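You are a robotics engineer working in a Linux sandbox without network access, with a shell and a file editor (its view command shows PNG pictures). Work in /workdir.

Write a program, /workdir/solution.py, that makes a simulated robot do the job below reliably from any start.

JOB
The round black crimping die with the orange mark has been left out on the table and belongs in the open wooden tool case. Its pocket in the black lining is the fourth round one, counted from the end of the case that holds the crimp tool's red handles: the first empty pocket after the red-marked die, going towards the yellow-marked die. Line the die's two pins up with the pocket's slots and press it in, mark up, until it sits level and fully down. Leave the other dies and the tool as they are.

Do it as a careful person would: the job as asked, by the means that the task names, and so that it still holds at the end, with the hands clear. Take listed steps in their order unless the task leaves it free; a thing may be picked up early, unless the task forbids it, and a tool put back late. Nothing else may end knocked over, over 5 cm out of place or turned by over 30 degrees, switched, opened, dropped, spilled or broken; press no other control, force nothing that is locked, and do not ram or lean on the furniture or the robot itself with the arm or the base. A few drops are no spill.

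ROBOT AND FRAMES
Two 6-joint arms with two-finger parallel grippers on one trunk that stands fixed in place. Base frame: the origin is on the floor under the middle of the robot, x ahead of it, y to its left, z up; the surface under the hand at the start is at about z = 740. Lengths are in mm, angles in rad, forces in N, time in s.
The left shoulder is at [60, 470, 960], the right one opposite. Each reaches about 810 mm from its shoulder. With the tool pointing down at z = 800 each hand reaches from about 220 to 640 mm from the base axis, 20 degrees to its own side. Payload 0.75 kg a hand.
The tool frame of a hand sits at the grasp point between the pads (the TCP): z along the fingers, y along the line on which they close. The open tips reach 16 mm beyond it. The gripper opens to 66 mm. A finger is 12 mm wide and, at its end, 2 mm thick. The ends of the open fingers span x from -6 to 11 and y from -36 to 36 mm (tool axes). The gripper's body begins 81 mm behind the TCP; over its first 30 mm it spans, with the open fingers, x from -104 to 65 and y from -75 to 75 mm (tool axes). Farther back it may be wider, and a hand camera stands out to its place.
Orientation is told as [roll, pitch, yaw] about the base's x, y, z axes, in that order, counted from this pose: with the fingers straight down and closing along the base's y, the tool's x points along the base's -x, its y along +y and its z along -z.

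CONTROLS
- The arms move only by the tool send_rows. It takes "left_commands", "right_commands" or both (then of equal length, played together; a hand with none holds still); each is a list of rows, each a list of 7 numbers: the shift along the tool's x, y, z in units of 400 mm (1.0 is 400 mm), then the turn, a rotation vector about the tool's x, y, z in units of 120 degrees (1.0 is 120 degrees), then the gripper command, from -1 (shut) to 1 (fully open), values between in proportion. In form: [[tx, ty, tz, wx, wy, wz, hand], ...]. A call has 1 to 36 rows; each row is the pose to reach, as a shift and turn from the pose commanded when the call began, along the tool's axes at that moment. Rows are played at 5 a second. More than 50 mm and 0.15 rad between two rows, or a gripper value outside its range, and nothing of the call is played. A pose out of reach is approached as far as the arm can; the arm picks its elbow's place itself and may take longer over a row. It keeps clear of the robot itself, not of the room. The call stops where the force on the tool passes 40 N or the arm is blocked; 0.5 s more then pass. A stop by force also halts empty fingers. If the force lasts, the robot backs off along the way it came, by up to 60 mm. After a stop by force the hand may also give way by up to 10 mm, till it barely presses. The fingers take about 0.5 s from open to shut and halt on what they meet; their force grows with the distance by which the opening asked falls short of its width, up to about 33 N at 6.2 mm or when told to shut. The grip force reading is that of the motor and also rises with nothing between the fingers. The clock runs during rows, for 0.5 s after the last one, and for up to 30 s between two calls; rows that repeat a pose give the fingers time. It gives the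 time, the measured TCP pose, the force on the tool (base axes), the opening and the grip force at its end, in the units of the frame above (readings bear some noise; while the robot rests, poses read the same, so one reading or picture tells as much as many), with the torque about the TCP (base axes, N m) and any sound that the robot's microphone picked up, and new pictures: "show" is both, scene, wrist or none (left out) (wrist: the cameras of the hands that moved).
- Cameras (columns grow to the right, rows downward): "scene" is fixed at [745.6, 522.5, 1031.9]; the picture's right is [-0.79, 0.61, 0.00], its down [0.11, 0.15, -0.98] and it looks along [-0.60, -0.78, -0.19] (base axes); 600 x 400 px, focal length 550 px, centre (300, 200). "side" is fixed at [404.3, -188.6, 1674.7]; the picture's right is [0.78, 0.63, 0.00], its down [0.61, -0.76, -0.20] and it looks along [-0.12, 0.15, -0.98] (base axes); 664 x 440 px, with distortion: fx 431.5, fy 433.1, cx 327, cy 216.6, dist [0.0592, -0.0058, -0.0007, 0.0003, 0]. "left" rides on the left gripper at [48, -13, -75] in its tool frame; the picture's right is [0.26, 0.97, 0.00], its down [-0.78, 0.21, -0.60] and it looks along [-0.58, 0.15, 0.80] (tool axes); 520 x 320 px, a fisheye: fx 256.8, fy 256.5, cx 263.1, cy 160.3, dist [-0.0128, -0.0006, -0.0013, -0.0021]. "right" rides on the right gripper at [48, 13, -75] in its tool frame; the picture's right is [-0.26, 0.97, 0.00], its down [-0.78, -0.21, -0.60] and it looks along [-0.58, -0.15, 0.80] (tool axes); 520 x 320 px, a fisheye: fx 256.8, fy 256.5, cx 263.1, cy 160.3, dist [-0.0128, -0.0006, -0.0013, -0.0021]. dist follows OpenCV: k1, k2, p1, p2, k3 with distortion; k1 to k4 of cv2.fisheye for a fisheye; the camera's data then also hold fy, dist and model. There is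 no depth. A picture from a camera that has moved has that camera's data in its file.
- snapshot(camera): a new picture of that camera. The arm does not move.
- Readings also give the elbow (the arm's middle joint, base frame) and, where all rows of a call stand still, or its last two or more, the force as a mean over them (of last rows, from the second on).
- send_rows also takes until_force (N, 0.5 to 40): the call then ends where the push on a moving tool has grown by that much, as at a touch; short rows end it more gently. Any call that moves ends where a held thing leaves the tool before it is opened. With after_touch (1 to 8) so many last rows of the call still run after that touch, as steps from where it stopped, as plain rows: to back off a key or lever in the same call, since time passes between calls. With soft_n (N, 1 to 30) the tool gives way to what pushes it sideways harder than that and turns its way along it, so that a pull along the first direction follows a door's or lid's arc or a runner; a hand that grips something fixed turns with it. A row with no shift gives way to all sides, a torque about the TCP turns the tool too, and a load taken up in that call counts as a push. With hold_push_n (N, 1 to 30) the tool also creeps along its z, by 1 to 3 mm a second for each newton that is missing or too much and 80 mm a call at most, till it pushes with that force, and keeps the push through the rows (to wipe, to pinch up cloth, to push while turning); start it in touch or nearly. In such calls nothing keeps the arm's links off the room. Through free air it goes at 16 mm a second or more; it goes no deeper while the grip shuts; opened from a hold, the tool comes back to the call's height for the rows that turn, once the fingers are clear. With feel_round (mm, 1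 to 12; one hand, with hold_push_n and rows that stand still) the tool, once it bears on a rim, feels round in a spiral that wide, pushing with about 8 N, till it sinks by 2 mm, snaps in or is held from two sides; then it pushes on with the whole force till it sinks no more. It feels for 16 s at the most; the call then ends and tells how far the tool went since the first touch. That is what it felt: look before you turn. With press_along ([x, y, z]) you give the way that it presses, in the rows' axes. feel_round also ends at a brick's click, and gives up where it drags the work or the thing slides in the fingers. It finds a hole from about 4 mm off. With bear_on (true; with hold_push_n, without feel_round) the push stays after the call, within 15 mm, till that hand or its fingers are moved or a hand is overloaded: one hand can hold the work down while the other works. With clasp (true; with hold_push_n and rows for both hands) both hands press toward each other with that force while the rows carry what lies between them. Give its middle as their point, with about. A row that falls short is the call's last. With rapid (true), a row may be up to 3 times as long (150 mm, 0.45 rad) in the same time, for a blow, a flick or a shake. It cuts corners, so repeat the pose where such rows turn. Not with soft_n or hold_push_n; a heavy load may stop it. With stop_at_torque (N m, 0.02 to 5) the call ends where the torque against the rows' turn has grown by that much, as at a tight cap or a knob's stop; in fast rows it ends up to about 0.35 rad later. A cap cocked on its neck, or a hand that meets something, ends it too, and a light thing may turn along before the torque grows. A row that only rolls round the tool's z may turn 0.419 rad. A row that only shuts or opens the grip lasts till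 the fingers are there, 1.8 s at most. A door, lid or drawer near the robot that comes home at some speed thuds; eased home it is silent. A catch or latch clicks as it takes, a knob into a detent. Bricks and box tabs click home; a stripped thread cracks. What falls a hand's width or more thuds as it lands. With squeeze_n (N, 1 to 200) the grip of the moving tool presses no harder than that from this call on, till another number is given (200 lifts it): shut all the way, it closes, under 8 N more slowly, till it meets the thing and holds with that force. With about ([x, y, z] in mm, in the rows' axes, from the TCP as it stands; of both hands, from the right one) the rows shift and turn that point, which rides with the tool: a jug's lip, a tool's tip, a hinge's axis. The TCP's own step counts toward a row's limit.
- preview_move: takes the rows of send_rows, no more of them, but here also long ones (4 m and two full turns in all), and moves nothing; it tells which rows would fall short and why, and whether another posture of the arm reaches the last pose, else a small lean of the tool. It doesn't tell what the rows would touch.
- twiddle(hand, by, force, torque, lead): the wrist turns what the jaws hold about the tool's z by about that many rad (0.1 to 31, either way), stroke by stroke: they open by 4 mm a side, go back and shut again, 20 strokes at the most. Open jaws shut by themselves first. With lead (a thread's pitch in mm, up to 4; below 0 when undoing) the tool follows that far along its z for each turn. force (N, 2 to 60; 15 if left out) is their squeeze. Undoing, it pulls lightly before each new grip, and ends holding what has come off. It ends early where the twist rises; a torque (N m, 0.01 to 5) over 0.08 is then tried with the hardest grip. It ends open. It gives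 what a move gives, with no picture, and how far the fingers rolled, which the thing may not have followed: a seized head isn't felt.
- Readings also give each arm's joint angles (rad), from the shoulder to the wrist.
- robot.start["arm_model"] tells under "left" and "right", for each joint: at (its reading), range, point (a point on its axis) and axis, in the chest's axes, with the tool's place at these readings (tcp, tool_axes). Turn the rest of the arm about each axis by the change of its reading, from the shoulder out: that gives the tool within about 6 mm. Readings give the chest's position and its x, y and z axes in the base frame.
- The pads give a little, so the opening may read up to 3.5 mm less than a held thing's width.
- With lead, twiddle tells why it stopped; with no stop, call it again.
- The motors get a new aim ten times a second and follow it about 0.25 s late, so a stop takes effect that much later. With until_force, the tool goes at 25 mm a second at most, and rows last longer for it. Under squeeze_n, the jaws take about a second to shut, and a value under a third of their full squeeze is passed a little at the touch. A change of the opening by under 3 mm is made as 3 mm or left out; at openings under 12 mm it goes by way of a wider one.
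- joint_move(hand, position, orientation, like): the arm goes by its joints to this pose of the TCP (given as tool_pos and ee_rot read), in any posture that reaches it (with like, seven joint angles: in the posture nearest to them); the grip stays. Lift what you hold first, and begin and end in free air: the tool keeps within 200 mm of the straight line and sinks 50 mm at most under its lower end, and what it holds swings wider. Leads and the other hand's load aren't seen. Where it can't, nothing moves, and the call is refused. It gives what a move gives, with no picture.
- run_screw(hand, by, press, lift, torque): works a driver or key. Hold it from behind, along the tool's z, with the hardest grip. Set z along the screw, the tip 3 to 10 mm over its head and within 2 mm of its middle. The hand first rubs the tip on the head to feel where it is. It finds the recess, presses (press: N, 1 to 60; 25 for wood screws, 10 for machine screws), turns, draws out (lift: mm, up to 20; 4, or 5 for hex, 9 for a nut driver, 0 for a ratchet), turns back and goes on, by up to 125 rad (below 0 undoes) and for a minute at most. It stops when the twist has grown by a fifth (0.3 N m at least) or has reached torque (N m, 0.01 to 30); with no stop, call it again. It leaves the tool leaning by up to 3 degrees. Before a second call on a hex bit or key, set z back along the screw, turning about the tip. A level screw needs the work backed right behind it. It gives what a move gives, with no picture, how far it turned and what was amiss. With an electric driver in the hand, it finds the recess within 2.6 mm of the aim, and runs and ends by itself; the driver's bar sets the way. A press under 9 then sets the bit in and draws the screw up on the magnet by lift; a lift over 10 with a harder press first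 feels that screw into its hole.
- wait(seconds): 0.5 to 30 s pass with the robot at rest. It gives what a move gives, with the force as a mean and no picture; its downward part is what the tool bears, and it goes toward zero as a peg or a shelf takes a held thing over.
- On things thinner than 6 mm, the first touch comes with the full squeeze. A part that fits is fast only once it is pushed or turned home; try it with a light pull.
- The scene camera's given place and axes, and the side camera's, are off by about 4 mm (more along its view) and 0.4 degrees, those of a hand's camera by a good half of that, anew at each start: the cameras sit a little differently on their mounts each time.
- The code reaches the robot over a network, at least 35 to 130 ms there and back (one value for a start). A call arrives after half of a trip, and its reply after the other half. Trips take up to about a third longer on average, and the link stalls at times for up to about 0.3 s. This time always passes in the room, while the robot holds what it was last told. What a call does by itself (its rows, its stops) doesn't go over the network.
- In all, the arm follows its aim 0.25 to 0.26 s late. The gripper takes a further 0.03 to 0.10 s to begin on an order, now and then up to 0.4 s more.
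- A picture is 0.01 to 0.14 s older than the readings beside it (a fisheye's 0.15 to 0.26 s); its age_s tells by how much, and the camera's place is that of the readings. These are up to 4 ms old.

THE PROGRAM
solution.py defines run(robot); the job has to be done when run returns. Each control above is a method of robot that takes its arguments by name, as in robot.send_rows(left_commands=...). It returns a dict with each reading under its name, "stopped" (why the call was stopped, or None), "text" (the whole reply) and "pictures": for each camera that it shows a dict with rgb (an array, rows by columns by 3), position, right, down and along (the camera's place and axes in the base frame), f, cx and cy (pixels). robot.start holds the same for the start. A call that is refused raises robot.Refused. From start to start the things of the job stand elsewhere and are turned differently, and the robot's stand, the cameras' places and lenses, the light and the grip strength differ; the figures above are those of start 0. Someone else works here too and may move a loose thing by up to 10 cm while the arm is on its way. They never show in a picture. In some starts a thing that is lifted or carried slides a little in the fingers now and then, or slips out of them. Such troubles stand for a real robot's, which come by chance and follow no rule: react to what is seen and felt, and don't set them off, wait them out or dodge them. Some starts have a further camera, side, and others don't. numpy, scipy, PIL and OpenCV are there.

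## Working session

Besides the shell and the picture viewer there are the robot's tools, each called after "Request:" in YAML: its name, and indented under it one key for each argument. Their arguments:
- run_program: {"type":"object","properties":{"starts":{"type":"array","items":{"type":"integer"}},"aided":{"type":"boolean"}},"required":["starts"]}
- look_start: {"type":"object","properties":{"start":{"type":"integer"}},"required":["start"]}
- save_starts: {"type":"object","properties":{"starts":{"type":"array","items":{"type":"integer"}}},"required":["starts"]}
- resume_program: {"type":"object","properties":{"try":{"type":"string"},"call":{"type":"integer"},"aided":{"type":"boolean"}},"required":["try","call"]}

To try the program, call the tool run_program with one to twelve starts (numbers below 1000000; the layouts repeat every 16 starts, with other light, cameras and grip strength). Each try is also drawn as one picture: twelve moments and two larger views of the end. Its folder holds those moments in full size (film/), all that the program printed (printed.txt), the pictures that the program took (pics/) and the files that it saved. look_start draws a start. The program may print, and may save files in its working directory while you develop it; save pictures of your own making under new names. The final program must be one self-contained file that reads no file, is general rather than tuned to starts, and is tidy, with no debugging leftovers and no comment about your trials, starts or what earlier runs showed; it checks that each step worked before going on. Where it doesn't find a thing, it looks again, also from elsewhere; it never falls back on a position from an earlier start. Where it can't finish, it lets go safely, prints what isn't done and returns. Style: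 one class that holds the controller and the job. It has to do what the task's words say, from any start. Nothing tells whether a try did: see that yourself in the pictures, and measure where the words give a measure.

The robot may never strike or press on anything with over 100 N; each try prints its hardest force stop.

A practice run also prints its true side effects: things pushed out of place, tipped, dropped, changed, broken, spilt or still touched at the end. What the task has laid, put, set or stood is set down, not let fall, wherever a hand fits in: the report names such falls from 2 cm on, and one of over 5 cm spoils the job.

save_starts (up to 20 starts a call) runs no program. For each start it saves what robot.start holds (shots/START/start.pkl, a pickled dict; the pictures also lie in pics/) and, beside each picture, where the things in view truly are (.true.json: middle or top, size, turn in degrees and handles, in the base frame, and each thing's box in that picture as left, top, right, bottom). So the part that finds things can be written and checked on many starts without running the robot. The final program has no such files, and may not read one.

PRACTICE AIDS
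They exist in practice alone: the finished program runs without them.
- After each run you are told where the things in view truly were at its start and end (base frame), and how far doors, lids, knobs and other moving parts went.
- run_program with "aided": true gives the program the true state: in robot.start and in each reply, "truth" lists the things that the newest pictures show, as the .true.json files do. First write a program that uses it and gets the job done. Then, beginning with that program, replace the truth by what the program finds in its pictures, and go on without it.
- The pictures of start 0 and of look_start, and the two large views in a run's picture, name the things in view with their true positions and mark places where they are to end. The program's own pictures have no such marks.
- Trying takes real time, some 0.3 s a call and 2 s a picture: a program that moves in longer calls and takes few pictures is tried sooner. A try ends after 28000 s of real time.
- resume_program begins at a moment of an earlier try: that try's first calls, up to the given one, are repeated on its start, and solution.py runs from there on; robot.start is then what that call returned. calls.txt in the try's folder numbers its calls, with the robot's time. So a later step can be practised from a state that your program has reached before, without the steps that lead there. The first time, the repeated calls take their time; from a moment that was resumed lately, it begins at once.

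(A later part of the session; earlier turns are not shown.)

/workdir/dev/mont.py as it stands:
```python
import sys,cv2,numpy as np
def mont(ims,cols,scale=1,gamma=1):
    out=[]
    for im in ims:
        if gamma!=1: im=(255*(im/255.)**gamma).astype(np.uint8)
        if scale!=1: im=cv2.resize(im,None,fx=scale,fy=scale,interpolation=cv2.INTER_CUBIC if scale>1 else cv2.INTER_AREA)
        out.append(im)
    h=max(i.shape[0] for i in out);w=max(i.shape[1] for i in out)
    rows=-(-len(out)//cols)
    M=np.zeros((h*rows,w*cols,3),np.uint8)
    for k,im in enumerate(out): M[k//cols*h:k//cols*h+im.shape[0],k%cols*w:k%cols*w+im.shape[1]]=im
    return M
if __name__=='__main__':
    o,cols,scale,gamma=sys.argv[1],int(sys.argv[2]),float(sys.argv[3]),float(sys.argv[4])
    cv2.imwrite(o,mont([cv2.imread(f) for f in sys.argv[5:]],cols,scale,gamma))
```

```bash
cd /workdir && cat src/c_arm.py
```

```text
    # ---- moving

    def opening(self, hand):
        return self.reading[hand + '_opening']

    def read_pose(self, hand):
        placed = pose(self.reading[hand + '_tool_pos'])
        placed[:3, :3] = Rotation.from_euler('xyz', self.reading[hand + '_ee_rot']).as_matrix() @ DOWN[:3, :3]
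        return placed

    def tool(self, hand):
        """The tool's pose, with its lean and height put right by what its camera saw."""
        return nudged(self.read_pose(hand), self.arms[hand].error)

    def level(self, view, seen, height):
        """Learn the hand's error from a thing that truly lies level at this height; gives its pose."""
        arm = self.arms[view.hand]
        turn = np.cross(seen[:3, 2], (0, 0, 1))
        step = np.r_[0, 0, 0, turn * np.arcsin(np.linalg.norm(turn)) / (np.linalg.norm(turn) + 1e-12)]
        seen = nudged(seen, step, view.tool[:3, 3])
        step[2] = height - seen[2, 3]
        view.tool = nudged(view.tool, step)
        view.camera = view.tool @ self.mount[view.hand]
        arm.error = between(self.read_pose(view.hand), view.tool)
        return flat(seen[0, 3], seen[1, 3], height, heading(seen))

    @staticmethod
    def make_arm(model, chest):
        used = [0, 1, 3, 4, 5, 6]
        home = pose(np.add(model['tcp'], chest))
        home[:3, :3] = Rotation.from_matrix(np.transpose(model['tool_axes'])).as_matrix()
        axes, points = np.array(model['axis'])[used], np.array(model['point'])[used] + chest
        angles = np.array(model['at'])[used]
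        return SimpleNamespace(
            used=used, home=home, at=angles, limits=np.array(model['range'])[used], points=points,
            axes=axes / np.linalg.norm(axes, axis=1, keepdims=True), shoulder=points[1],
            wrist=carry(inverse(home), points[4]),
            span=np.linalg.norm(points[2] - points[1]) + np.linalg.norm(points[4] - points[2]),
            aim=home, sag=np.zeros(6), error=np.zeros(6), grip=MAX_OPENING)

    @staticmethod
    def forward(arm, angles):
        """The tool's pose at these joint angles, and its Jacobian."""
        turns = Rotation.from_rotvec(arm.axes * (angles - arm.at)[:, None]).as_matrix()
        total, shift, axes, points = np.eye(3), np.zeros(3), [], []
        for turn, axis, point in zip(turns, arm.axes, arm.points):
            axes.append(total @ axis)
            points.append(total @ point + shift)
            shift = shift + total @ (point - turn @ point)
            total = total @ turn
        placed = np.vstack([np.c_[total, shift], [0, 0, 0, 1]]) @ arm.home
        return placed, np.vstack([np.cross(axes, placed[:3, 3] - np.array(points)).T, np.transpose(axes)])

    def solve(self, arm, target, angles):
        """The joint angles near the given ones that bring the tool to the target, or None."""
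        scale = np.r_[1, 1, 1, 200, 200, 200]
        for _ in range(60):
            placed, jacobian = self.forward(arm, angles)
            miss, jacobian = between(placed, target) * scale, jacobian * scale[:, None]
            if np.abs(miss).max() < 0.01:
                return angles
            step = np.linalg.solve(jacobian.T @ jacobian + np.eye(6), jacobian.T @ miss)
            angles = angles + step * min(1, 0.25 / np.abs(step).max())
        return None

    def angles(self, hand):
        arm = self.arms[hand]
        read = np.array(self.reading[hand + '_joint angles'])[arm.used]
        exact = self.solve(arm, self.read_pose(hand), read)
        return read if exact is None else exact

    def stretch(self, hand, target):
        """How far the wrist stays short of the arm's full span with the tool at the target."""
        arm = self.arms[hand]
        return arm.span - np.linalg.norm(carry(nudged(target, -arm.error), arm.wrist) - arm.shoulder)

    def posture(self, hand, target, spare=SPARE):
        """Joint angles for the target, well inside the arm's range, or None."""
        arm = self.arms[hand]
        if self.stretch(hand, target) < spare:
            return None
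        target = nudged(target, -arm.error)
        seed = arm.at.copy()
        turn = between(arm.home, flat(0, 0, 0, heading(target @ DOWN)) @ DOWN)[5]
        seed[5] += turn * np.sign(arm.axes[5, 2])
        angles = self.solve(arm, target, seed)
        if angles is None:
            return None
        inside = np.all((angles > arm.limits[:, 0] + 0.06) & (angles < arm.limits[:, 1] - 0.06))
        return angles if inside and angles[4] > 0.25 and abs(angles[3]) < 1.3 else None

    def leaned(self, hand, target, spare=SPARE):
        """The target, leaned towards the shoulder as far as is needed to reach it."""
        for angle in np.radians(np.arange(0, 50, 2)):
            tried = self.tipped(hand, target, angle)
            if self.stretch(hand, tried) >= spare:
                return tried
        raise OutOfReach('the %s hand cannot reach that far' % hand)

    def tipped(self, hand, target, angle):
        outwards = target[:3, 3] - self.arms[hand].shoulder
        return nudged(target, np.r_[0, 0, 0, outwards[1], -outwards[0], 0] * angle / np.hypot(*outwards[:2]))

    def send(self, hand, aims, **options):
        """Play commanded poses; gives why the robot stopped, or None."""
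        arm = self.arms[hand]
        for first in range(0, len(aims), 20):
            part = aims[first:first + 20]
            steps = [between(np.eye(4), inverse(arm.aim) @ aim) / ROW_UNITS for aim in part]
            rows = [[*map(float, step), 2 * arm.grip / MAX_OPENING - 1] for step in steps]
            self.reading = self.robot.send_rows(**{hand + '_commands': rows}, **options)
            arm.aim = part[-1]
            if self.reading['stopped']:
                arm.aim = self.forward(arm, self.angles(hand) + arm.sag)[0]
                return self.reading['stopped']
        return None

    def follow(self, hand, path, free=True):
        """Go through these joint angles, leading each joint by what its friction holds back."""
        arm = self.arms[hand]
        last = self.angles(hand)
        commanded = self.solve(arm, arm.aim, last)
        lead = np.zeros(6) if commanded is None else commanded - last
        aims, sense, origin = [], np.zeros(6), last
        for angles in path:
            moved = np.abs(angles - origin) > 0.001
            sense = np.where(moved, np.sign(angles - origin), sense)
            origin = np.where(moved, angles, origin)
            wanted = np.where(moved, arm.sag + sense * DEAD_BAND, lead)
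            if abs(wanted[1] - lead[1]) > 0.5 * DEAD_BAND[1]:
                aims.append(self.forward(arm, last + wanted)[0])
            lead, last = wanted, angles
            aims.append(self.forward(arm, angles + lead)[0])
        before = self.angles(hand)
        stopped = self.send(hand, aims + aims[-1:])
        if free and not stopped:
            now = self.angles(hand)
            ran = (now - before) * sense > 0.004
            arm.sag += ran * SAG_GAIN * (last + lead - now - sense * DEAD_BAND - arm.sag)
        return stopped

    def line(self, hand, angles, target, pace):
        """Joint angles that take the tool straight to the target at pace mm a row, or None."""
        arm = self.arms[hand]
        start = self.forward(arm, angles)[0]
        step = between(start, nudged(target, -arm.error))
        count = int(max(np.linalg.norm(step[:3]) / pace, np.linalg.norm(step[3:]) / min(0.1, 0.008 * pace))) + 1
        path = []
        for share in np.arange(1, count + 1) / count:
            angles = self.solve(arm, nudged(start, share * step), angles)
            if angles is None:
                return None
            path.append(angles)
        return path

    def move(self, hand, target, pace=25.0, free=True):
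        """Bring the tool to the target on a straight line; gives whether it ran without a stop."""
        path = self.line(hand, self.angles(hand), target, pace)
        if path is None:
            raise OutOfReach('the %s hand cannot reach that pose' % hand)
        stopped = self.follow(hand, path, free)
        self.check_hold(hand)
        if stopped and self.stretch(hand, self.tool(hand)) > 2 * SPARE:
            raise Trouble('the %s hand was stopped' % hand)
        return not stopped

    def settle(self, hand, target, pace=25.0, within=3.0, tries=3):
        """Move, and correct until the tool reads within so many mm of the target."""
        for _ in range(tries):
            self.move(hand, target, pace)
            miss = np.linalg.norm(between(self.tool(hand), target)[:3])
            if miss < within:
                return
        if miss > within + 12:
            raise Trouble('the %s hand did not get to its place' % hand)

    def travel(self, hand, target, height, pace=25.0):
        """Rise to the height, cross over and come down to the target."""
        here = self.tool(hand)
        if here[2, 3] < height - 8:
            self.settle(hand, self.leaned(hand, raised(here, height - here[2, 3]), 15), pace / 2, 10.0)
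        if target[2, 3] < height - 8:
            self.settle(hand, self.leaned(hand, raised(target, height - target[2, 3])), pace, 10.0)
        self.settle(hand, target, pace, 6.0)

    def park(self, hand):
        place = flat(330, 380 if hand == 'left' else -330, 1020) @ DOWN
        if np.linalg.norm(between(self.tool(hand), place)[:3]) > 40:
            self.travel(hand, place, LINING_Z + 100)

    def set_grip(self, hand, opening):
        arm = self.arms[hand]
        if arm.grip != opening:
            arm.grip = opening
            self.send(hand, [arm.aim] * 4)

    def check_hold(self, hand):
        if hand in self.held and not fits_hold(self.opening(hand), inverse(self.held[hand])):
            raise Trouble('the %s hand has lost its hold on the die' % hand)

    def look(self, hand):
        return self.make_view(hand, self.robot.snapshot(camera=hand)['pictures'][hand])
```

```bash
cd /workdir && cat src/d_job.py
```

```text
    # ---- finding

    def hover(self, hand, x, y, height, yaw=0.0, lean=0.0):
        """Bring the open hand over this place of the case frame, with the other hand out of the way."""
        target = self.leaned(hand, self.case[hand] @ flat(x, y, 0) @ grasp(yaw, lean, height))
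        self.park(OTHER[hand])
        self.travel(hand, target, LINING_Z + min(height + TIP[2], 80))
        self.set_grip(hand, MAX_OPENING)

    def see_case(self, hand, sigma=spread(5, 5, 2, 2)):
        """Look, fix the case's pose as this hand sees it, and give the view in the case frame."""
        view = masked = self.look(hand)
        if hand in self.held:
            masked = self.without(view, view.tool @ self.held[hand], DIE_SOLIDS)
        elif self.die is not None:
            masked = self.without(view, self.case[hand] @ self.die, DIE_SOLIDS)
        fit = self.fit_case(masked, self.case[hand], sigma)
        if fit is None:
            self.case_known = False
            raise Trouble('the case is not seen where it was')
        self.case[hand] = self.level(view, fit.pose, LINING_Z)
        view.tool = inverse(self.case[hand]) @ view.tool
        view.camera = view.tool @ self.mount[hand]
        self.say('case', hand, desc(self.case[hand]), 'share %.2f n %d score %.2f' % (fit.share, fit.count, fit.score), 'err', np.degrees(self.arms[hand].error[3:5]), self.arms[hand].error[2].round(1), 'tip', carry(view.tool, TIP))
        return view

    def find_case(self):
        """Find the case from above with the left hand, and set both cameras right."""
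        self.park('right')
        self.case_colours = CASE_PATCHES
        for place in (None, (340, 100), (380, 200), (400, 20)):
            if place:
                self.travel('left', flat(*place, TABLE_Z + 280) @ DOWN, TABLE_Z + 280)
            view = self.look('left')
            guesses = self.sweep(view, CASE_PATCHES, np.array([450, 100, LINING_Z]), 260, 13,
                                 np.radians(np.arange(-40, 41, 8)), 3)
            fit = guesses and self.fit_case(view, guesses[0], spread(10, 10, 3, 4))
            if fit:
                break
        else:
            raise Trouble('the case is not to be seen')
        self.case['left'] = self.level(view, fit.pose, LINING_Z)
        # The dark fingers stand out against the white sheet in the lid, and against the table.
        for y in (-40, -10, -70):
            if 'left' not in self.calibrated:
                self.hover('left', 0, y, 140, lean=0.5)
                self.calibrate(self.look('left'))
        self.hover('left', -15, -40, 190)
        self.learn_case(self.see_case('left', spread(8, 8, 3, 3)))
        self.case['right'] = self.case['left']
        for y in (-330, -370, -300):
            if 'right' not in self.calibrated:
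                self.hover('right', 40, y, 70)
                self.calibrate(self.look('right'))
        self.say('mount', self.mount['left'][:3, 3], self.mount['right'][:3, 3], self.calibrated)
        self.hover('right', STRIP_X - 10, -110, 70, yaw=0.8)
        self.see_case('right', spread(14, 10, 3, 4))
        self.case_known = True

    def find_die_on_table(self, x, y):
        """The die's pose, if the right hand sees it on the table from over this place."""
        self.hover('right', x, y, 150)
        view = self.look('right')
        middle = np.r_[view.tool[:2, 3], TABLE_Z]
        for guess in self.sweep(view, DIE_ON_TABLE_PATCHES, middle, 210, 6, ALL_ROUND, 2):
            fit = self.fit_die_on_table(view, guess, spread(5, 8, 2, 15))
            if fit is not None:
                self.say('found', desc(fit.pose), fit.score, fit.share)
                return inverse(self.case['right']) @ flat(*fit.pose[:2, 3], TABLE_Z, heading(fit.pose))
        return None

    def find_die_in_case(self, x, y):
        """The die's pose, measured from two sides, if it is seen in the case from over this place."""
        hand, yaw = ('left', 0.0) if y > -135 else ('right', 0.8)
        self.hover(hand, x, y, 60, yaw)
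        view = self.see_case(hand, spread(8, 8, 3, 3))
        for guess in self.sweep(view, DIE_PATCHES, np.r_[view.tool[:2, 3], 0], 90, 3, ALL_ROUND, 2):
            fit = self.fit_die_top([view], guess, spread(3, 4, 5, 15))
            if fit is not None:
                break
        else:
            return None
        self.die, views = fit.pose, []
        for shift in (-22, 38):
            self.hover(hand, *carry(flat(*self.die[:3, 3], yaw), (-5, shift, 0))[:2], 40, yaw)
            views.append(self.see_case(hand))
        fit = self.fit_die_top(views, self.die, spread(3, 4, 6, 6))
        if fit is None:
            return None
        if abs(fit.pose[2, 3]) < 1.2 and tilt(fit.pose) < np.radians(4):
            return flat(*fit.pose[:2, 3], 0, heading(fit.pose))
        return fit.pose

    def find_die(self):
        """Look for the die, beginning nearest to where it should be, and note its pose in the case frame."""
        places = TABLE_LOOKOUTS + CASE_LOOKOUTS
        if self.die is not None:
            places.sort(key=lambda place: np.hypot(*(place - self.die[:2, 3])))
            if self.die[1, 3] > CASE_END:
                places.insert(0, self.die[:2, 3])
        for x, y in places:
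            try:
                die = self.find_die_in_case(x, y) if y > CASE_END else self.find_die_on_table(x, y)
            except OutOfReach:
                continue
            if die is not None:
                self.die = die
                self.say('DIE', desc(die))
                return
        raise Trouble('the die is not to be seen')

    def see_die(self, hand):
        """Look again at the die where it lies; gives its pose as this hand sees it."""
        if self.die[1, 3] > CASE_END:
            fit = self.fit_die_top([self.see_case(hand)], self.die, spread(3, 0.05, 0.05, 4))
            die = fit and self.case[hand] @ fit.pose
        else:
            view = self.look(hand)
            fit = self.fit_die_on_table(view, self.case[hand] @ self.die, spread(5, 5, 2, 4))
            die = fit and self.level(view, fit.pose, TABLE_Z)
            self.say('die', fit and (desc(die), 'share %.2f n %d score %.2f' % (fit.share, fit.count, fit.score), 'err', np.degrees(self.arms[hand].error[3:5]), float(self.arms[hand].error[2].round(1)), 'tip', carry(inverse(die) @ view.tool, TIP)))
        if fit is None:
            raise Trouble('the die is not seen where it was')
        self.die = inverse(self.case[hand]) @ die
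        return die

    def see_held(self, hand, sigma=spread(4, 4, 2, 2)):
        """The held die's pose in the case frame, allowing for its sliding in the fingers."""
        view = self.see_case(hand, sigma)
        own = SimpleNamespace(**{**vars(view), 'camera': self.mount[hand]})
        fit = self.fit_die_top([own], self.held[hand], np.r_[3, 0.5, 3, np.radians([0.7, 6, 0.7])])
        if fit is not None:
            self.held[hand] = fit.pose
        self.say('held die', desc(view.tool @ self.held[hand]), 'in hand', fit and desc(fit.pose))
        return view.tool @ self.held[hand]

    # ---- planning (in the case frame)

    def can_work(self, hand, tool, spare):
        return is_clear(tool) and self.posture(hand, self.case[hand] @ tool, spare) is not None

    def can_take(self, hand, die, grip, spare):
        return (abs(heading(die @ grip @ DOWN)) < 2.9 and clears_wall(die @ grip, approach_width(grip))
                and self.can_work(hand, die @ grip, spare))

    def can_carry(self, hand, die, grip, spot, spare):
        """Whether the hand can take the die with this grip and bring it to the spot."""
        way = [place @ grip for place in [die] + route(die, spot) + [spot]]
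        return self.can_take(hand, die, grip, spare) and all(
            abs(heading(start @ DOWN) - heading(end @ DOWN)) < 3
            and all(self.can_work(hand, nudged(start, share * between(start, end)), spare)
                    for share in (0.25, 0.5, 0.75, 1))
            for start, end in zip(way, way[1:]))

    def final_move(self, die, spare):
        """The left hand's least leaning way to take the die from here to the pocket, or None."""
        for lean in np.radians(np.arange(0, 33, 2)):
            grip = grasp(np.pi, lean, max(5.5, 2 - die[2, 3]))
            if all(self.stretch('left', self.case['left'] @ place @ grip) > spare for place in (die, GOAL)):
                move = SimpleNamespace(hand='left', side=None, grip=grip, spot=GOAL, cost=2 * lean ** 2)
                return move if self.can_take('left', die, grip, spare) else None
        return None

    def grips(self, hand, sides):
        """Grips with their costs: upright is best, and the flats hold better than the pins or corners."""
        height = max(4, 2 - self.die[2, 3]) if self.die[1, 3] > CASE_END else 4
        for side, lean in product(sides, np.radians(np.arange(0, 46, 3))):
            cost = lean ** 2 + (side % 180 != 0) * 0.3 + (side % 90 != 0) + self.failures[hand, side]
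            grip = grasp(np.radians(side), lean, height)
            yield SimpleNamespace(hand=hand, side=side, lean=lean, grip=grip, cost=cost)

    def relay_moves(self, hand, spare):
        """Ways, best first, to set the die on the strip such that the left hand can go on with it."""
        moves, grips, case = [], list(self.grips(hand, range(0, 360, 90))), self.case[hand]
        for y, yaw in product(STRIP_YS, np.radians([*range(40, 141, 10), *range(220, 321, 20)])):
            final = self.final_move(flat(STRIP_X, y, 0, yaw), spare)
            if final is None:
                continue
            cost = final.cost + 0.0005 * y + 0.05 * np.cos(yaw) ** 2 + 0.1 * (y == STRIP_YS[0])
            # At the end of its reach the hand may set the die down on an edge, tipped a little.
            for tip in (0, 0.1, 0.2):
                spot = inverse(case) @ self.tipped(hand, case @ flat(STRIP_X, y, 0, yaw), tip)
                spot = raised(spot, -clearance(spot))
                moves += [SimpleNamespace(**{**vars(move), 'spot': spot, 'cost': move.cost + cost + tip})
                          for move in grips if self.stretch(hand, case @ spot @ move.grip) > spare]
        return sorted(moves, key=lambda move: move.cost)

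    def table_move(self, relays, spare):
        """A way to set the die down nearer on the table, turned to suit one of these moves; or None."""
        for relay in relays[:40]:
            spots = [flat(50, y, TABLE, heading(relay.spot) + turn)
                     for turn in (-0.4, 0, -0.8, 0.4) for y in (-330, -400)]
            spots = [spot for spot in spots if self.can_carry('right', spot, relay.grip, relay.spot, spare)]
            if len(spots) > 2:
                break
        else:
            return None
        for move in sorted(self.grips('right', range(0, 360, 45)), key=lambda move: move.cost):
            if self.can_take('right', self.die, move.grip, spare):
                for move.spot in spots:
                    if self.can_carry('right', self.die, move.grip, move.spot, spare):
                        return move
        return None

    def plan(self):
        """The hand, grip and goal of the die's next move."""
        in_case = self.die[1, 3] > CASE_END
        for spare in (SPARE, SPARE / 2):
            move = self.final_move(self.die, spare) if in_case and self.failures['left', None] < 3 else None
            if move:
                return move
            for hand in ('left', 'right') if in_case else ('right',):
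                relays = self.relay_moves(hand, spare)
                usable = {(move.side, move.lean) for move in self.grips(hand, range(0, 360, 90))
                          if self.can_take(hand, self.die, move.grip, spare)}
                for move in [move for move in relays if (move.side, move.lean) in usable][:150]:
                    if self.can_carry(hand, self.die, move.grip, move.spot, spare):
                        return move
            move = self.table_move(relays, spare)
            if move:
                return move
        raise Trouble('neither hand finds a way to take the die')

    # ---- handling

    def take(self, hand, grip):
        """Close the fingers on the die, steering by the hand's camera."""
        above = raised(self.case[hand] @ self.die @ grip, 30) @ pose((0, 0, -30))
        above = self.leaned(hand, above, 15)
        self.park(OTHER[hand])
        self.travel(hand, above, max(above[2, 3], LINING_Z + 55))
        self.set_grip(hand, approach_width(grip))
        die = self.see_die(hand)
        for height in (17, 0):
            for _ in range(5):
                self.settle(hand, raised(die @ grip, height), 6, 2.0, 2)
                die = self.see_die(hand)
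                miss = np.abs(carry(inverse(die) @ raised(self.tool(hand), -height), TIP) - carry(grip, TIP))
                if max(miss[:2]) < 2.5 and miss[2] < (4.0 if height else 1.8):
                    break
            else:
                raise Trouble('the %s fingers do not get round the die' % hand)
        self.set_grip(hand, 0)
        self.say('opening', self.opening(hand))
        if not fits_hold(self.opening(hand), grip):
            raise Trouble('the %s fingers have not closed on the die' % hand)
        die = self.see_die(hand)
        self.held[hand], self.taken_at = inverse(self.tool(hand)) @ die, self.tool(hand)
        self.say('held', desc(self.held[hand]))

    def holding_at(self, hand, die):
        """The tool's pose that puts the held die at this pose of the case frame."""
        return self.leaned(hand, self.case[hand] @ die @ inverse(self.held[hand]), SPARE / 2)

    def bring(self, hand, die, pace, within):
        self.settle(hand, self.holding_at(hand, die), pace, within)

    def lower(self, hand, die):
        self.move(hand, self.holding_at(hand, die), 2.5, free=False)

    def release(self, hand, gap):
        self.die = inverse(self.case[hand]) @ self.tool(hand) @ self.held[hand]
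        self.set_grip(hand, min(grip_width(inverse(self.held.pop(hand))) + gap, MAX_OPENING))
        self.settle(hand, raised(self.tool(hand), 30), 6, 6.0)

    def set_down(self, hand, spot):
        """Put the held die down on the table or on the lining."""
        if spot[1, 3] < CASE_END:
            self.lower(hand, raised(spot, -3))
            return self.release(hand, 10)
        self.see_held(hand, spread(8, 6, 2, 3))
        for _ in range(4):
            self.bring(hand, raised(spot, 8), 5, 2.0)
            if np.hypot(*between(self.see_held(hand), spot)[:2]) < 3:
                break
        for depth in (1, 3, 6, 10):
            self.lower(hand, raised(spot, -depth))
            if clearance(self.see_held(hand)) < 1.2:
                return self.release(hand, 10)
        raise Trouble('the die does not come down on the lining')

    def insert(self):
        """Line the held die up and lower it into the pocket, as far as the fingers allow."""
        self.see_held('left')
        for _ in range(4):
            for _ in range(4):
                self.bring('left', raised(GOAL, 3), 3, 1.0)
                if np.hypot(*self.see_held('left')[:2, 3]) < 1.0:
                    break
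            # Resting lightly on the rim, the die can still be slid towards the middle.
            for depth in (3, 3.5, 4, 5):
                self.lower('left', raised(GOAL, -depth))
                if self.see_held('left')[2, 3] < -2.2:
                    self.lower('left', raised(GOAL, -6))
                    self.presses = 0
                    return self.release('left', 6)
        raise Trouble('the die does not enter the pocket')

    def press(self):
        """Press on the middle of the die with the shut fingertips, harder each time."""
        top = flat(*self.die[:2, 3], self.die[2, 3] + DIE_HEIGHT)
        self.hover('left', *top[:2, 3], 30)
        self.set_grip('left', 0)
        for height in (12, 4):
            self.settle('left', self.leaned('left', self.case['left'] @ top @ grasp(0, 0, height)), 4, 1.5)
            self.see_case('left')
        self.move('left', self.leaned('left', self.case['left'] @ top @ grasp(0, 0, -1)), 2.5, free=False)
        # The push comes from the shoulder alone, so that the wrist does not make the tips skid.
        self.presses += 1
        angles = self.angles('left')
        down = -np.sign(self.forward(self.arms['left'], angles)[1][2, 1]) * np.eye(6)[1]
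        self.follow('left', [angles + down * 0.035 * self.presses * k for k in (0.25, 0.5, 0.75, 1, 1, 1)], False)
        self.say('pressed', self.reading['left_ft_force'], self.reading.get('left_mean force'))
        self.see_case('left')
        self.settle('left', raised(self.tool('left'), 30), 5, 6.0)

    def let_go(self, hand):
        """Put a held die back where it was taken, and lift the open hand clear."""
        held = self.held.pop(hand, None)
        try:
            if held is not None and self.opening(hand) > DIE_WIDTH - 8:
                die = self.tool(hand) @ held
                self.travel(hand, self.taken_at, self.tool(hand)[2, 3] + LINING_Z + 22 - die[2, 3], 12)
            elif held is not None:
                self.die = inverse(self.case[hand]) @ self.tool(hand) @ held
        except (Trouble, self.robot.Refused) as trouble:
            print('While putting the die back, %s.' % trouble)
        try:
            if self.opening(hand) > DIE_WIDTH - 8:
                self.set_grip(hand, min(max(self.opening(hand) + 9, self.arms[hand].grip), MAX_OPENING))
            self.park(hand)
            self.set_grip(hand, MAX_OPENING)
        except (Trouble, self.robot.Refused) as trouble:
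            print('While drawing back, %s.' % trouble)

    # ---- the job

    def advance(self):
        """Do the step that the die's place calls for; gives whether the job is done."""
        if not self.case_known:
            self.find_case()
        self.find_die()
        offset = between(GOAL, self.die)
        if np.hypot(*offset[:2]) < 3.5 and abs(offset[5]) < 0.2 and offset[2] < -2.5:
            if self.presses and offset[2] < 1 - POCKET_DEPTH and tilt(self.die) < np.radians(5):
                return True
            if self.presses < 3:
                self.press()
                return False
        move = self.plan()
        self.say('PLAN', move.hand, 'side', move.side, 'lean', np.degrees(tilt(move.grip @ DOWN)).round(), 'yaws', np.degrees([heading(self.die @ move.grip @ DOWN), heading(move.spot @ move.grip @ DOWN)]), desc(move.spot))
        self.failures[move.hand, move.side] += 1
        self.take(move.hand, move.grip)
        for number, place in enumerate(route(self.die, move.spot)):
            self.bring(move.hand, place, 12 if number else 5, 5.0)
        if move.spot is GOAL:
            self.insert()
        else:
            self.set_down(move.hand, move.spot)
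        self.failures.clear()
        return False

    def do(self):
        done = False
        for _ in range(14):
            try:
                done = self.advance()
            except (Trouble, self.robot.Refused) as trouble:
                print('Starting the step again: %s.' % trouble)
                self.let_go('left')
                self.let_go('right')
            if done:
                break
        self.let_go('left')
        self.let_go('right')
        print('The die sits level and fully down in its pocket.' if done
              else 'Not done: the die is not pressed home in its pocket.')


def run(robot):
    DieJob(robot).do()
```

```bash
cd /workdir && cat dev/wrap.py dev/rp.py dev/plan.py dev/p10.py dev/tr.py; ls runs dev
```

```text
import pickle, traceback, time
np.set_printoptions(suppress=True, linewidth=200, precision=1)
def desc(T): return '%s rpy %s' % (T[:3, 3], Rotation.from_matrix(T[:3, :3]).as_euler('xyz', degrees=True))
class Spy:
    def __init__(s, robot):
        s.r = robot; s.start = robot.start; s.Refused = robot.Refused; s.log = [('start', robot.start, None)]; s.job = None; s.lastT = None; s.n = 0
    def __getattr__(s, name):
        def call(**kw):
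            rep = getattr(s.r, name)(**kw); s.n += 1
            j = s.job
            s.log.append((name, dict(rep), dict(kw=kw, more=dict(held=dict(j.held), die=j.die, case_colours=j.case_colours), case=dict(j.case), mount=dict(j.mount), error={h: a.error.copy() for h, a in j.arms.items()}, aim={h: a.aim.copy() for h, a in j.arms.items()}, sag={h: a.sag.copy() for h, a in j.arms.items()})))
            if rep.get('stopped'): print('   STOP', s.n, rep['stopped'], '|', rep['text'][:0])
            for l in rep['text'].split('\n'):
                if 'sound' in l or 'hear' in l: print('   SOUND', s.n, l)
            for t in rep.get('truth') or []:
                if t['name'] == 'orange marked die':
                    k = (t['centre'], t['yaw'], t['tilt'], t['foot_top_z'])
                    if k != s.lastT: print('   TRUE', s.n, *k)
                    s.lastT = k
            return rep
        return call
def run(robot):
    spy = Spy(robot)
    DieJob.say = lambda self, *a: print(spy.n, *a)
    try:
        job = DieJob(spy); spy.job = job
        job.do()
    except Exception:
        traceback.print_exc(limit=-3, file=__import__('sys').stdout)
    finally:
        pickle.dump(spy.log, open('log.pkl', 'wb'))
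import sys,pickle,time,json,glob,os; sys.path.insert(0,'dev')
import numpy as np,cv2
from mont import mont
np.set_printoptions(suppress=True,linewidth=200,precision=2)
G={}; exec(compile(''.join(open(f'src/{p}.py').read() for p in ['a_head','b_vision','c_arm','d_job']),'sol','exec'),G)
globals().update({k:v for k,v in G.items() if not k.startswith('__')})
def desc(T): return '%s rpy %s'%(T[:3,3],Rotation.from_matrix(T[:3,:3]).as_euler('xyz',degrees=True))
G['desc']=desc
DieJob.say=lambda self,*a: print(*a)
def loadlog(run): return pickle.load(open(glob.glob(f'runs/{run}*/log.pkl')[0],'rb'))
def at(log,n):
    """job with the state at call n (a snapshot); gives job, view"""
    j=DieJob(SimpleNamespace(start=log[0][1]))
    for k in range(n+1):
        if 'left_tool_pos' in log[k][1]: j.reading=log[k][1]
    st=log[n][2]
    if st:
        j.case=st['case']; j.mount=st['mount']
        for h in j.arms:
            j.arms[h].error=st['error'][h]; j.arms[h].aim=st['aim'][h]; j.arms[h].sag=st['sag'][h]
        for k,v in st.get('more',{}).items(): setattr(j,k,v)
    j.calibrated={'left','right'}
    pics=log[n][1].get('pictures') or {}
    v=[j.make_view(h,pics[h]) for h in ('left','right') if h in pics]
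    return j,(v[0] if v else None)
def true(log,n,name='orange marked die'):
    for k in range(n,-1,-1):
        for t in log[k][1].get('truth') or []:
            if t['name']==name: return t
def draw(view,items,scale=2,mask=True,gamma=.6):
    im=(255*(view.rgb/255)**gamma).astype(np.uint8)[...,::-1].copy()
    if mask: im[view.free==0,0]=160
    im=cv2.resize(im,None,fx=scale,fy=scale,interpolation=cv2.INTER_CUBIC)
    for T,E,col in items:
        for u in (project(view,carry(T,np.asarray(E,float)[:,:3]))+.5)*scale-.5:
            if abs(u).max()<5000: cv2.circle(im,tuple(int(round(x)) for x in u),1,col,-1)
    return im
exec(open('dev/rp.py').read())
np.set_printoptions(precision=0)
def chain(j,say=True):
    out=[]
    for k in range(4):
        m=j.plan(); hand,side,grip,spot=m.hand,m.side,m.grip,m.spot
        out.append('%s%s/%d'%(hand[0],'F' if side is None else side,np.degrees(tilt(grip@DOWN)).round())+('' if side is None else '>%s%d'%('T' if spot[2,3]<0 else 'y%d h'%spot[1,3],round(np.degrees(heading(spot))))+'t%d'%np.degrees(tilt(spot)).round()))
        if spot is GOAL: return out
        j.die=flat(*spot[:2,3],min(spot[2,3],0),heading(spot))
    return out+['LOOP']
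DieJob.say=lambda *a:None
for i in range(16):
    st=pickle.load(open(f'shots/{i}/start.pkl','rb'))
    T={}
    for f in glob.glob(f'shots/{i}/pics/*.true.json'):
        for t in json.load(open(f))['things']: T[t['name']]=t
    c=np.array(T['red marked die']['centre'])-[1,36,-5]; d=T['orange marked die']
    j=DieJob(SimpleNamespace(start=st)); j.case={h:flat(*c) for h in j.arms}
    t=time.time()
    j.die=inverse(j.case['right'])@flat(*d['centre'][:2],740,np.radians(d['yaw']-90))
    try: print(i,c,j.die[:2,3],round(np.degrees(heading(j.die))),chain(j),round(time.time()-t,1))
    except Trouble as e: print(i,e)
r=np.random.default_rng(1); res=Counter()
for k in range(int(sys.argv[1])):
    c=np.array([r.choice([390,440,490]),r.choice([77,127,177]),762.])
    j.case={'left':flat(*(c+[*r.normal(size=2)*5,0]),r.normal()*.04),'right':flat(*(c+[*r.normal(size=2)*8,0]),r.normal()*.06)}
    p=np.array([r.uniform(30,190),r.uniform(-430,-310)])
    if k%2:
        a=r.uniform(0,7); p=p+r.uniform(30,100)*np.array([np.cos(a),np.sin(a)])
        if p[0]<-30 or p[1]>-250 or (p[0]>200 and p[1]<-450): continue
    yaw=r.uniform(-3.14,3.14); j.die=flat(*p,TABLE,yaw); t=time.time()
    try:
        ch=chain(j); res[len(ch)]+=1
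        if len(ch)>3 or time.time()-t>8: print(k%2,c[:2],p,np.degrees(yaw)//1,ch,round(time.time()-t))
    except Trouble as e: print('NONE',k%2,c[:2],p,np.degrees(yaw)//1,desc(j.die),round(time.time()-t))
print(res)
exec(open('dev/rp.py').read())
np.set_printoptions(precision=0)
st=pickle.load(open(f'shots/10/start.pkl','rb'))
j=DieJob(SimpleNamespace(start=st)); j.case={h:flat(490,177,762) for h in j.arms}
j.die=flat(79,-319,TABLE,np.radians(-84))
for spare in (28,14):
  R=j.relay_moves('right',spare); print(len(R))
  for m in R[:14]:
    t=m.spot@m.grip; a=j.arms['right']; T=j.case['right']@t
    seed=a.at.copy(); seed[5]+=between(a.home, flat(0, 0, 0, heading(T @ DOWN)) @ DOWN)[5]*np.sign(a.axes[5,2]); q=j.solve(a,T,seed)
    print(m.side,np.degrees(tilt(m.grip@DOWN)).round(),m.spot[1,3],np.degrees(heading(m.spot)).round(),round(m.cost,2),'clear',is_clear(t),'q',None if q is None else np.degrees(q),end=' ')
    print([int(j.can_carry('right',flat(50,y,TABLE,heading(m.spot)+turn),m.grip,m.spot,spare)) for y in (-330,-400) for turn in (-1.2,-.8,-.4,0,.4)])
m=R[0]
for turn in (-1.2,-.4,.4):
  d=flat(50,-330,TABLE,heading(m.spot)+turn)
  for p in [d]+route(d,m.spot)+[m.spot]:
    t=p@m.grip;T=j.case['right']@t
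    seed=a.at.copy(); seed[5]+=between(a.home, flat(0, 0, 0, heading(T @ DOWN)) @ DOWN)[5]*np.sign(a.axes[5,2]); q=j.solve(a,T,seed)
    print(turn,p[:3,3],is_clear(t),np.degrees(q))
exec(open('dev/rp.py').read())
np.set_printoptions(precision=1)
log=loadlog(sys.argv[1]); lo=int(sys.argv[2]); hi=int(sys.argv[3]) if len(sys.argv)>3 else 999
for n,(name,rep,st) in enumerate(log):
    if n<lo or n>hi or name!='send_rows': continue
    j,_=at(log,n); h='left' if 'left_commands' in st['kw'] else 'right'
    a=j.arms[h]; nx=log[n+1][2] if n+1<len(log) else st
    aim=nx['aim'][h]
    q=j.angles(h); qc=j.solve(a,aim,q)
    print(n,h[0],len(st['kw'][h+'_commands']),'t',rep['time'],np.array(rep[h+'_tool_pos']),'F',np.array(rep[h+'_ft_force']),'spare %.1f'%j.stretch(h,j.tool(h)),'aimspare %.1f'%(a.span-np.linalg.norm(carry(aim,a.wrist)-a.shoulder)),'q',np.degrees(q),'lead',None if qc is None else (1000*(qc-q)).round().astype(int),'op',rep[h+'_opening'], 'STOP' if rep['stopped'] else '')
dev:
a1.py
a2.py
a3.py
a4.py
ba.pkl
ba.py
ba2.pkl
ba2.py
ba3.pkl
ba3.py
base.py
cam.py
case.pkl
casefit.py
d_job_draft.py
diefit.py
diefit2.py
e1.py
e2.py
e2r.py
e5.py
fingerfit.py
k.py
kin.py
mont.py
off.py
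p10.py
plan.py
rp.py
src_008
t1.py
tr.py
v1.py
v2.py
v3.py
v4.py
views.pkl
views.py
wrap.py

runs:
002_start0
003_start1
004_start1
005_start1
006_start1
007_start10
007_start11
007_start15
008_start1
009_start0
009_start10
009_start11
009_start14
```

```bash
cd /workdir && grep -v '^ *\[' runs/009_start14/printed.txt | cut -c1-210 | grep -n -E 'PLAN|Starting|top|held|opening|DIE' | sed -n 1,75p
```

```text
6:18 DIE [  42.3 -342.5  -22. ] rpy [  0.    0.  -60.5]
7:18 PLAN right side 0 lean 21.0 yaws [-60.5 104.3] [ 29.  -75.    3.3] rpy [ -9.2  -6.8 100.6]
12:28 opening 28.6
14:29 held [ 3.7 -0.3 18.7] rpy [ 179.3  -21.  -179.6]
17:   STOP 32 stopped in row 5 (right hand): the held thing left the tool; the commanded pose is now the measured one | 
19:Starting the step again: the right hand has lost its hold on the die.
21:38 DIE [  36.7 -293.1  -22. ] rpy [ 0.   0.  57.5]
22:38 PLAN right side 270 lean 27.0 yaws [-32.5  40. ] [ 29. -55.   0.] rpy [  0.   0. 130.]
27:47 opening 53.2
29:48 held [ 6.1  0.6 19. ] rpy [-152.9   -0.5   90.5]
30:   STOP 49 stopped in row 6 (right hand): the held thing left the tool; the commanded pose is now the measured one | 
32:Starting the step again: the right hand has lost its hold on the die.
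34:55 DIE [  33.9 -296.3  -22. ] rpy [ 0.   0.  56.6]
35:55 PLAN right side 180 lean 6.0 yaws [-123.4  -41.3] [  29.  -118.     3.1] rpy [-11.4   1.2 139.9]
40:65 opening 28.6
42:66 held [ 2.9 -0.2 18.9] rpy [179.7   5.7  -0.2]
49:72   top share 0.96 n 55 score 0.89 [ 3.6 -0.2 21.8] rpy [179.8   7.6  -0. ] [0.61, 0.2, 0.8] [0.6 1.  0.4]
50:72 held die [  29.2 -118.5   24.5] rpy [-12.    0.4 139.7] in hand [ 3.6 -0.2 21.8] rpy [179.8   7.6  -0. ]
55:76   top share 0.93 n 53 score 0.89 [ 3.4 -0.2 22. ] rpy [179.9   7.3  -0.1] [0.63, 0.21, 0.81] [0.6 1.  0.4]
56:76 held die [  28.2 -118.3    9.4] rpy [-10.9   1.3 139.9] in hand [ 3.4 -0.2 22. ] rpy [179.9   7.3  -0.1]
59:78   top share 0.98 n 56 score 0.89 [ 3.3 -0.3 22.3] rpy [179.9   7.3   0. ] [0.61, 0.2, 0.79] [0.6 1.  0.4]
60:78 held die [  28.6 -116.3    2.2] rpy [-11.4   0.9 139.8] in hand [ 3.3 -0.3 22.3] rpy [179.9   7.3   0. ]
63:87   top share 1.00 n 57 score 0.86 [  28.5 -117.3   -1.9] rpy [  0.5  -1.2 139. ] [0.9, 0.38, 1.12] [1.4 1.5 0.7]
66:93   top share 1.00 n 114 score 0.83 [  27.7 -117.2   -0.7] rpy [  0.8  -1.6 138.9] [0.21, 0.19, 0.17] [0.8 0.7 0.5]
67:93 DIE [  27.7 -117.2    0. ] rpy [  0.    0.  138.9]
68:93 PLAN left side None lean 32.0 yaws [-41.1  -0. ] [0. 0. 0.] rpy [  0.   0. 180.]
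70:97   top share 0.98 n 56 score 0.86 [  27.5 -117.1   -0. ] rpy [  0.  -0. 139.] [0.09, 0.09, 0.05] [0.  0.  0.7]
72:100   top share 0.98 n 56 score 0.82 [  27.2 -117.    -0. ] rpy [  0.   -0.  138.7] [0.08, 0.07, 0.05] [0.  0.  0.6]
74:103   top share 0.95 n 54 score 0.79 [  27.1 -117.    -0. ] rpy [  0.   -0.  138.3] [0.1, 0.09, 0.05] [0.  0.  0.6]
76:104 opening 28.6
78:105   top share 0.91 n 52 score 0.75 [  26.6 -117.7   -0. ] rpy [  0.  -0. 139.] [0.1, 0.09, 0.05] [0.  0.  0.6]
79:105 held [ 5.7 -0.  19.3] rpy [179.5  32.   -0.4]
85:110   top share 0.98 n 56 score 0.54 [ 8.1  0.1 22.1] rpy [180.   41.4   0. ] [0.5, 0.16, 0.88] [0.5 0.4 0.4]
86:110 held die [-3.1 -0.5 16.8] rpy [  0.4  -0.2 179.6] in hand None
91:114   top share 0.98 n 56 score 0.58 [ 8.1  0.1 22.2] rpy [-179.9   41.4    0.1] [0.49, 0.16, 0.87] [0.5 0.4 0.4]
92:114 held die [-1.5 -0.6  1.6] rpy [ -0.   -0.3 179.9] in hand None
95:116   top share 1.00 n 57 score 0.57 [ 8.1  0.1 22.2] rpy [179.9  41.4  -0.1] [0.49, 0.16, 0.87] [0.5 0.4 0.4]
96:116 held die [-0.7 -0.6  2.6] rpy [ -0.1  -0.1 179.8] in hand None
99:118   top share 0.98 n 56 score 0.58 [ 8.1  0.1 22.1] rpy [180.   41.4  -0. ] [0.49, 0.16, 0.88] [0.5 0.4 0.4]
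100:118 held die [ 0.4 -1.5 -1.8] rpy [  0.3   0.1 179.9] in hand None
103:120   top share 0.98 n 56 score 0.58 [ 8.   0.1 22.3] rpy [-180.    41.3    0.2] [0.49, 0.16, 0.88] [0.5 0.4 0.4]
104:120 held die [ 1.  -1.7 -1.8] rpy [  0.3   0.4 179.8] in hand None
106:122   top share 1.00 n 57 score 0.58 [ 8.1  0.1 22.2] rpy [179.8  41.3  -0.1] [0.5, 0.16, 0.89] [0.5 0.4 0.4]
107:122 held die [ 1.  -1.6 -1.8] rpy [  0.3   0.4 179.6] in hand None
110:124   top share 0.98 n 56 score 0.57 [ 8.1  0.1 22.2] rpy [179.9  41.3  -0.1] [0.5, 0.16, 0.89] [0.5 0.4 0.4]
111:124 held die [ 0.8 -1.6 -1.7] rpy [ -0.1  -0.  179.7] in hand None
116:128   top share 0.98 n 56 score 0.57 [ 8.   0.1 22.4] rpy [-180.    41.3    0.1] [0.51, 0.16, 0.91] [0.5 0.4 0.4]
117:128 held die [-0.1  1.3 -1. ] rpy [ -0.5  -0.2 179.8] in hand None
122:132   top share 0.98 n 56 score 0.57 [ 8.   0.1 22.3] rpy [-180.    41.3    0. ] [0.49, 0.16, 0.88] [0.5 0.4 0.4]
123:132 held die [-0.9  1.3 -0.7] rpy [ -0.3  -0.2 179.8] in hand None
127:136   top share 0.98 n 56 score 0.57 [ 8.   0.1 22.3] rpy [179.9  41.4   0. ] [0.5, 0.16, 0.89] [0.5 0.4 0.4]
128:136 held die [0.1 0.3 1.7] rpy [  -0.2   -0.  -179.9] in hand None
131:138   top share 0.98 n 56 score 0.58 [ 8.1  0.1 22.2] rpy [180.   41.4  -0. ] [0.49, 0.16, 0.87] [0.5 0.4 0.4]
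132:138 held die [ 0.5  0.5 -1.6] rpy [ -0.    0.6 179.7] in hand None
135:140   top share 1.00 n 57 score 0.57 [ 8.1  0.1 22.1] rpy [179.9  41.3  -0. ] [0.48, 0.16, 0.86] [0.5 0.4 0.4]
136:140 held die [ 0.3  0.5 -1.7] rpy [ -0.2   0.2 179.3] in hand None
139:142   top share 1.00 n 57 score 0.57 [ 8.1  0.1 22.2] rpy [179.9  41.4  -0. ] [0.49, 0.16, 0.88] [0.5 0.4 0.4]
140:142 held die [ 0.7  0.2 -1.7] rpy [ -0.2   0.1 179.7] in hand None
143:144   top share 0.98 n 56 score 0.59 [ 8.2  0.1 22. ] rpy [179.8  41.4  -0.1] [0.5, 0.16, 0.9] [0.5 0.4 0.4]
144:144 held die [ 1.3 -0.7 -1.7] rpy [  0.1   0.3 179.8] in hand None
149:148   top share 0.98 n 56 score 0.57 [ 8.1  0.1 22.2] rpy [179.9  41.4   0. ] [0.49, 0.16, 0.88] [0.5 0.4 0.4]
150:148 held die [ 1.6 -1.7  4.3] rpy [ -0.   -0.1 179.8] in hand None
153:150   top share 0.98 n 56 score 0.56 [ 8.1  0.1 22.1] rpy [-179.9   41.4    0.1] [0.5, 0.16, 0.88] [0.5 0.4 0.4]
154:150 held die [ 0.4 -0.9  3. ] rpy [   0.1    0.1 -179.8] in hand None
157:152   top share 0.98 n 56 score 0.57 [ 8.2  0.1 22. ] rpy [-179.9   41.4    0.2] [0.5, 0.16, 0.89] [0.5 0.4 0.4]
158:152 held die [-0.9 -0.7  0. ] rpy [ -0.    0.2 179.6] in hand None
161:154   top share 1.00 n 57 score 0.58 [ 8.   0.1 22.3] rpy [180.   41.3   0.1] [0.5, 0.16, 0.89] [0.5 0.4 0.4]
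162:154 held die [-0.8 -0.  -1.7] rpy [ -0.1   0.1 179.7] in hand None
165:156   top share 0.98 n 56 score 0.58 [ 8.2  0.1 22.1] rpy [-180.    41.4    0. ] [0.5, 0.16, 0.89] [0.5 0.4 0.4]
166:156 held die [-0.1 -0.7 -1.8] rpy [  0.1   0.1 179.6] in hand None
169:158   top share 1.00 n 57 score 0.59 [ 8.1  0.1 22.2] rpy [180.   41.3   0. ] [0.49, 0.16, 0.87] [0.5 0.4 0.4]
170:158 held die [-0.1 -0.8 -1.9] rpy [   0.4   -0.1 -179.9] in hand None
175:162   top share 0.98 n 56 score 0.58 [ 7.9  0.1 22.5] rpy [-180.    41.3    0. ] [0.5, 0.16, 0.89] [0.5 0.4 0.4]
176:162 held die [-0.9  1.3 -1.4] rpy [ -0.2  -0.  179.7] in hand None
182:166   top share 0.98 n 56 score 0.57 [ 8.1  0.1 22.2] rpy [179.8  41.4  -0.2] [0.49, 0.16, 0.88] [0.5 0.4 0.4]
```

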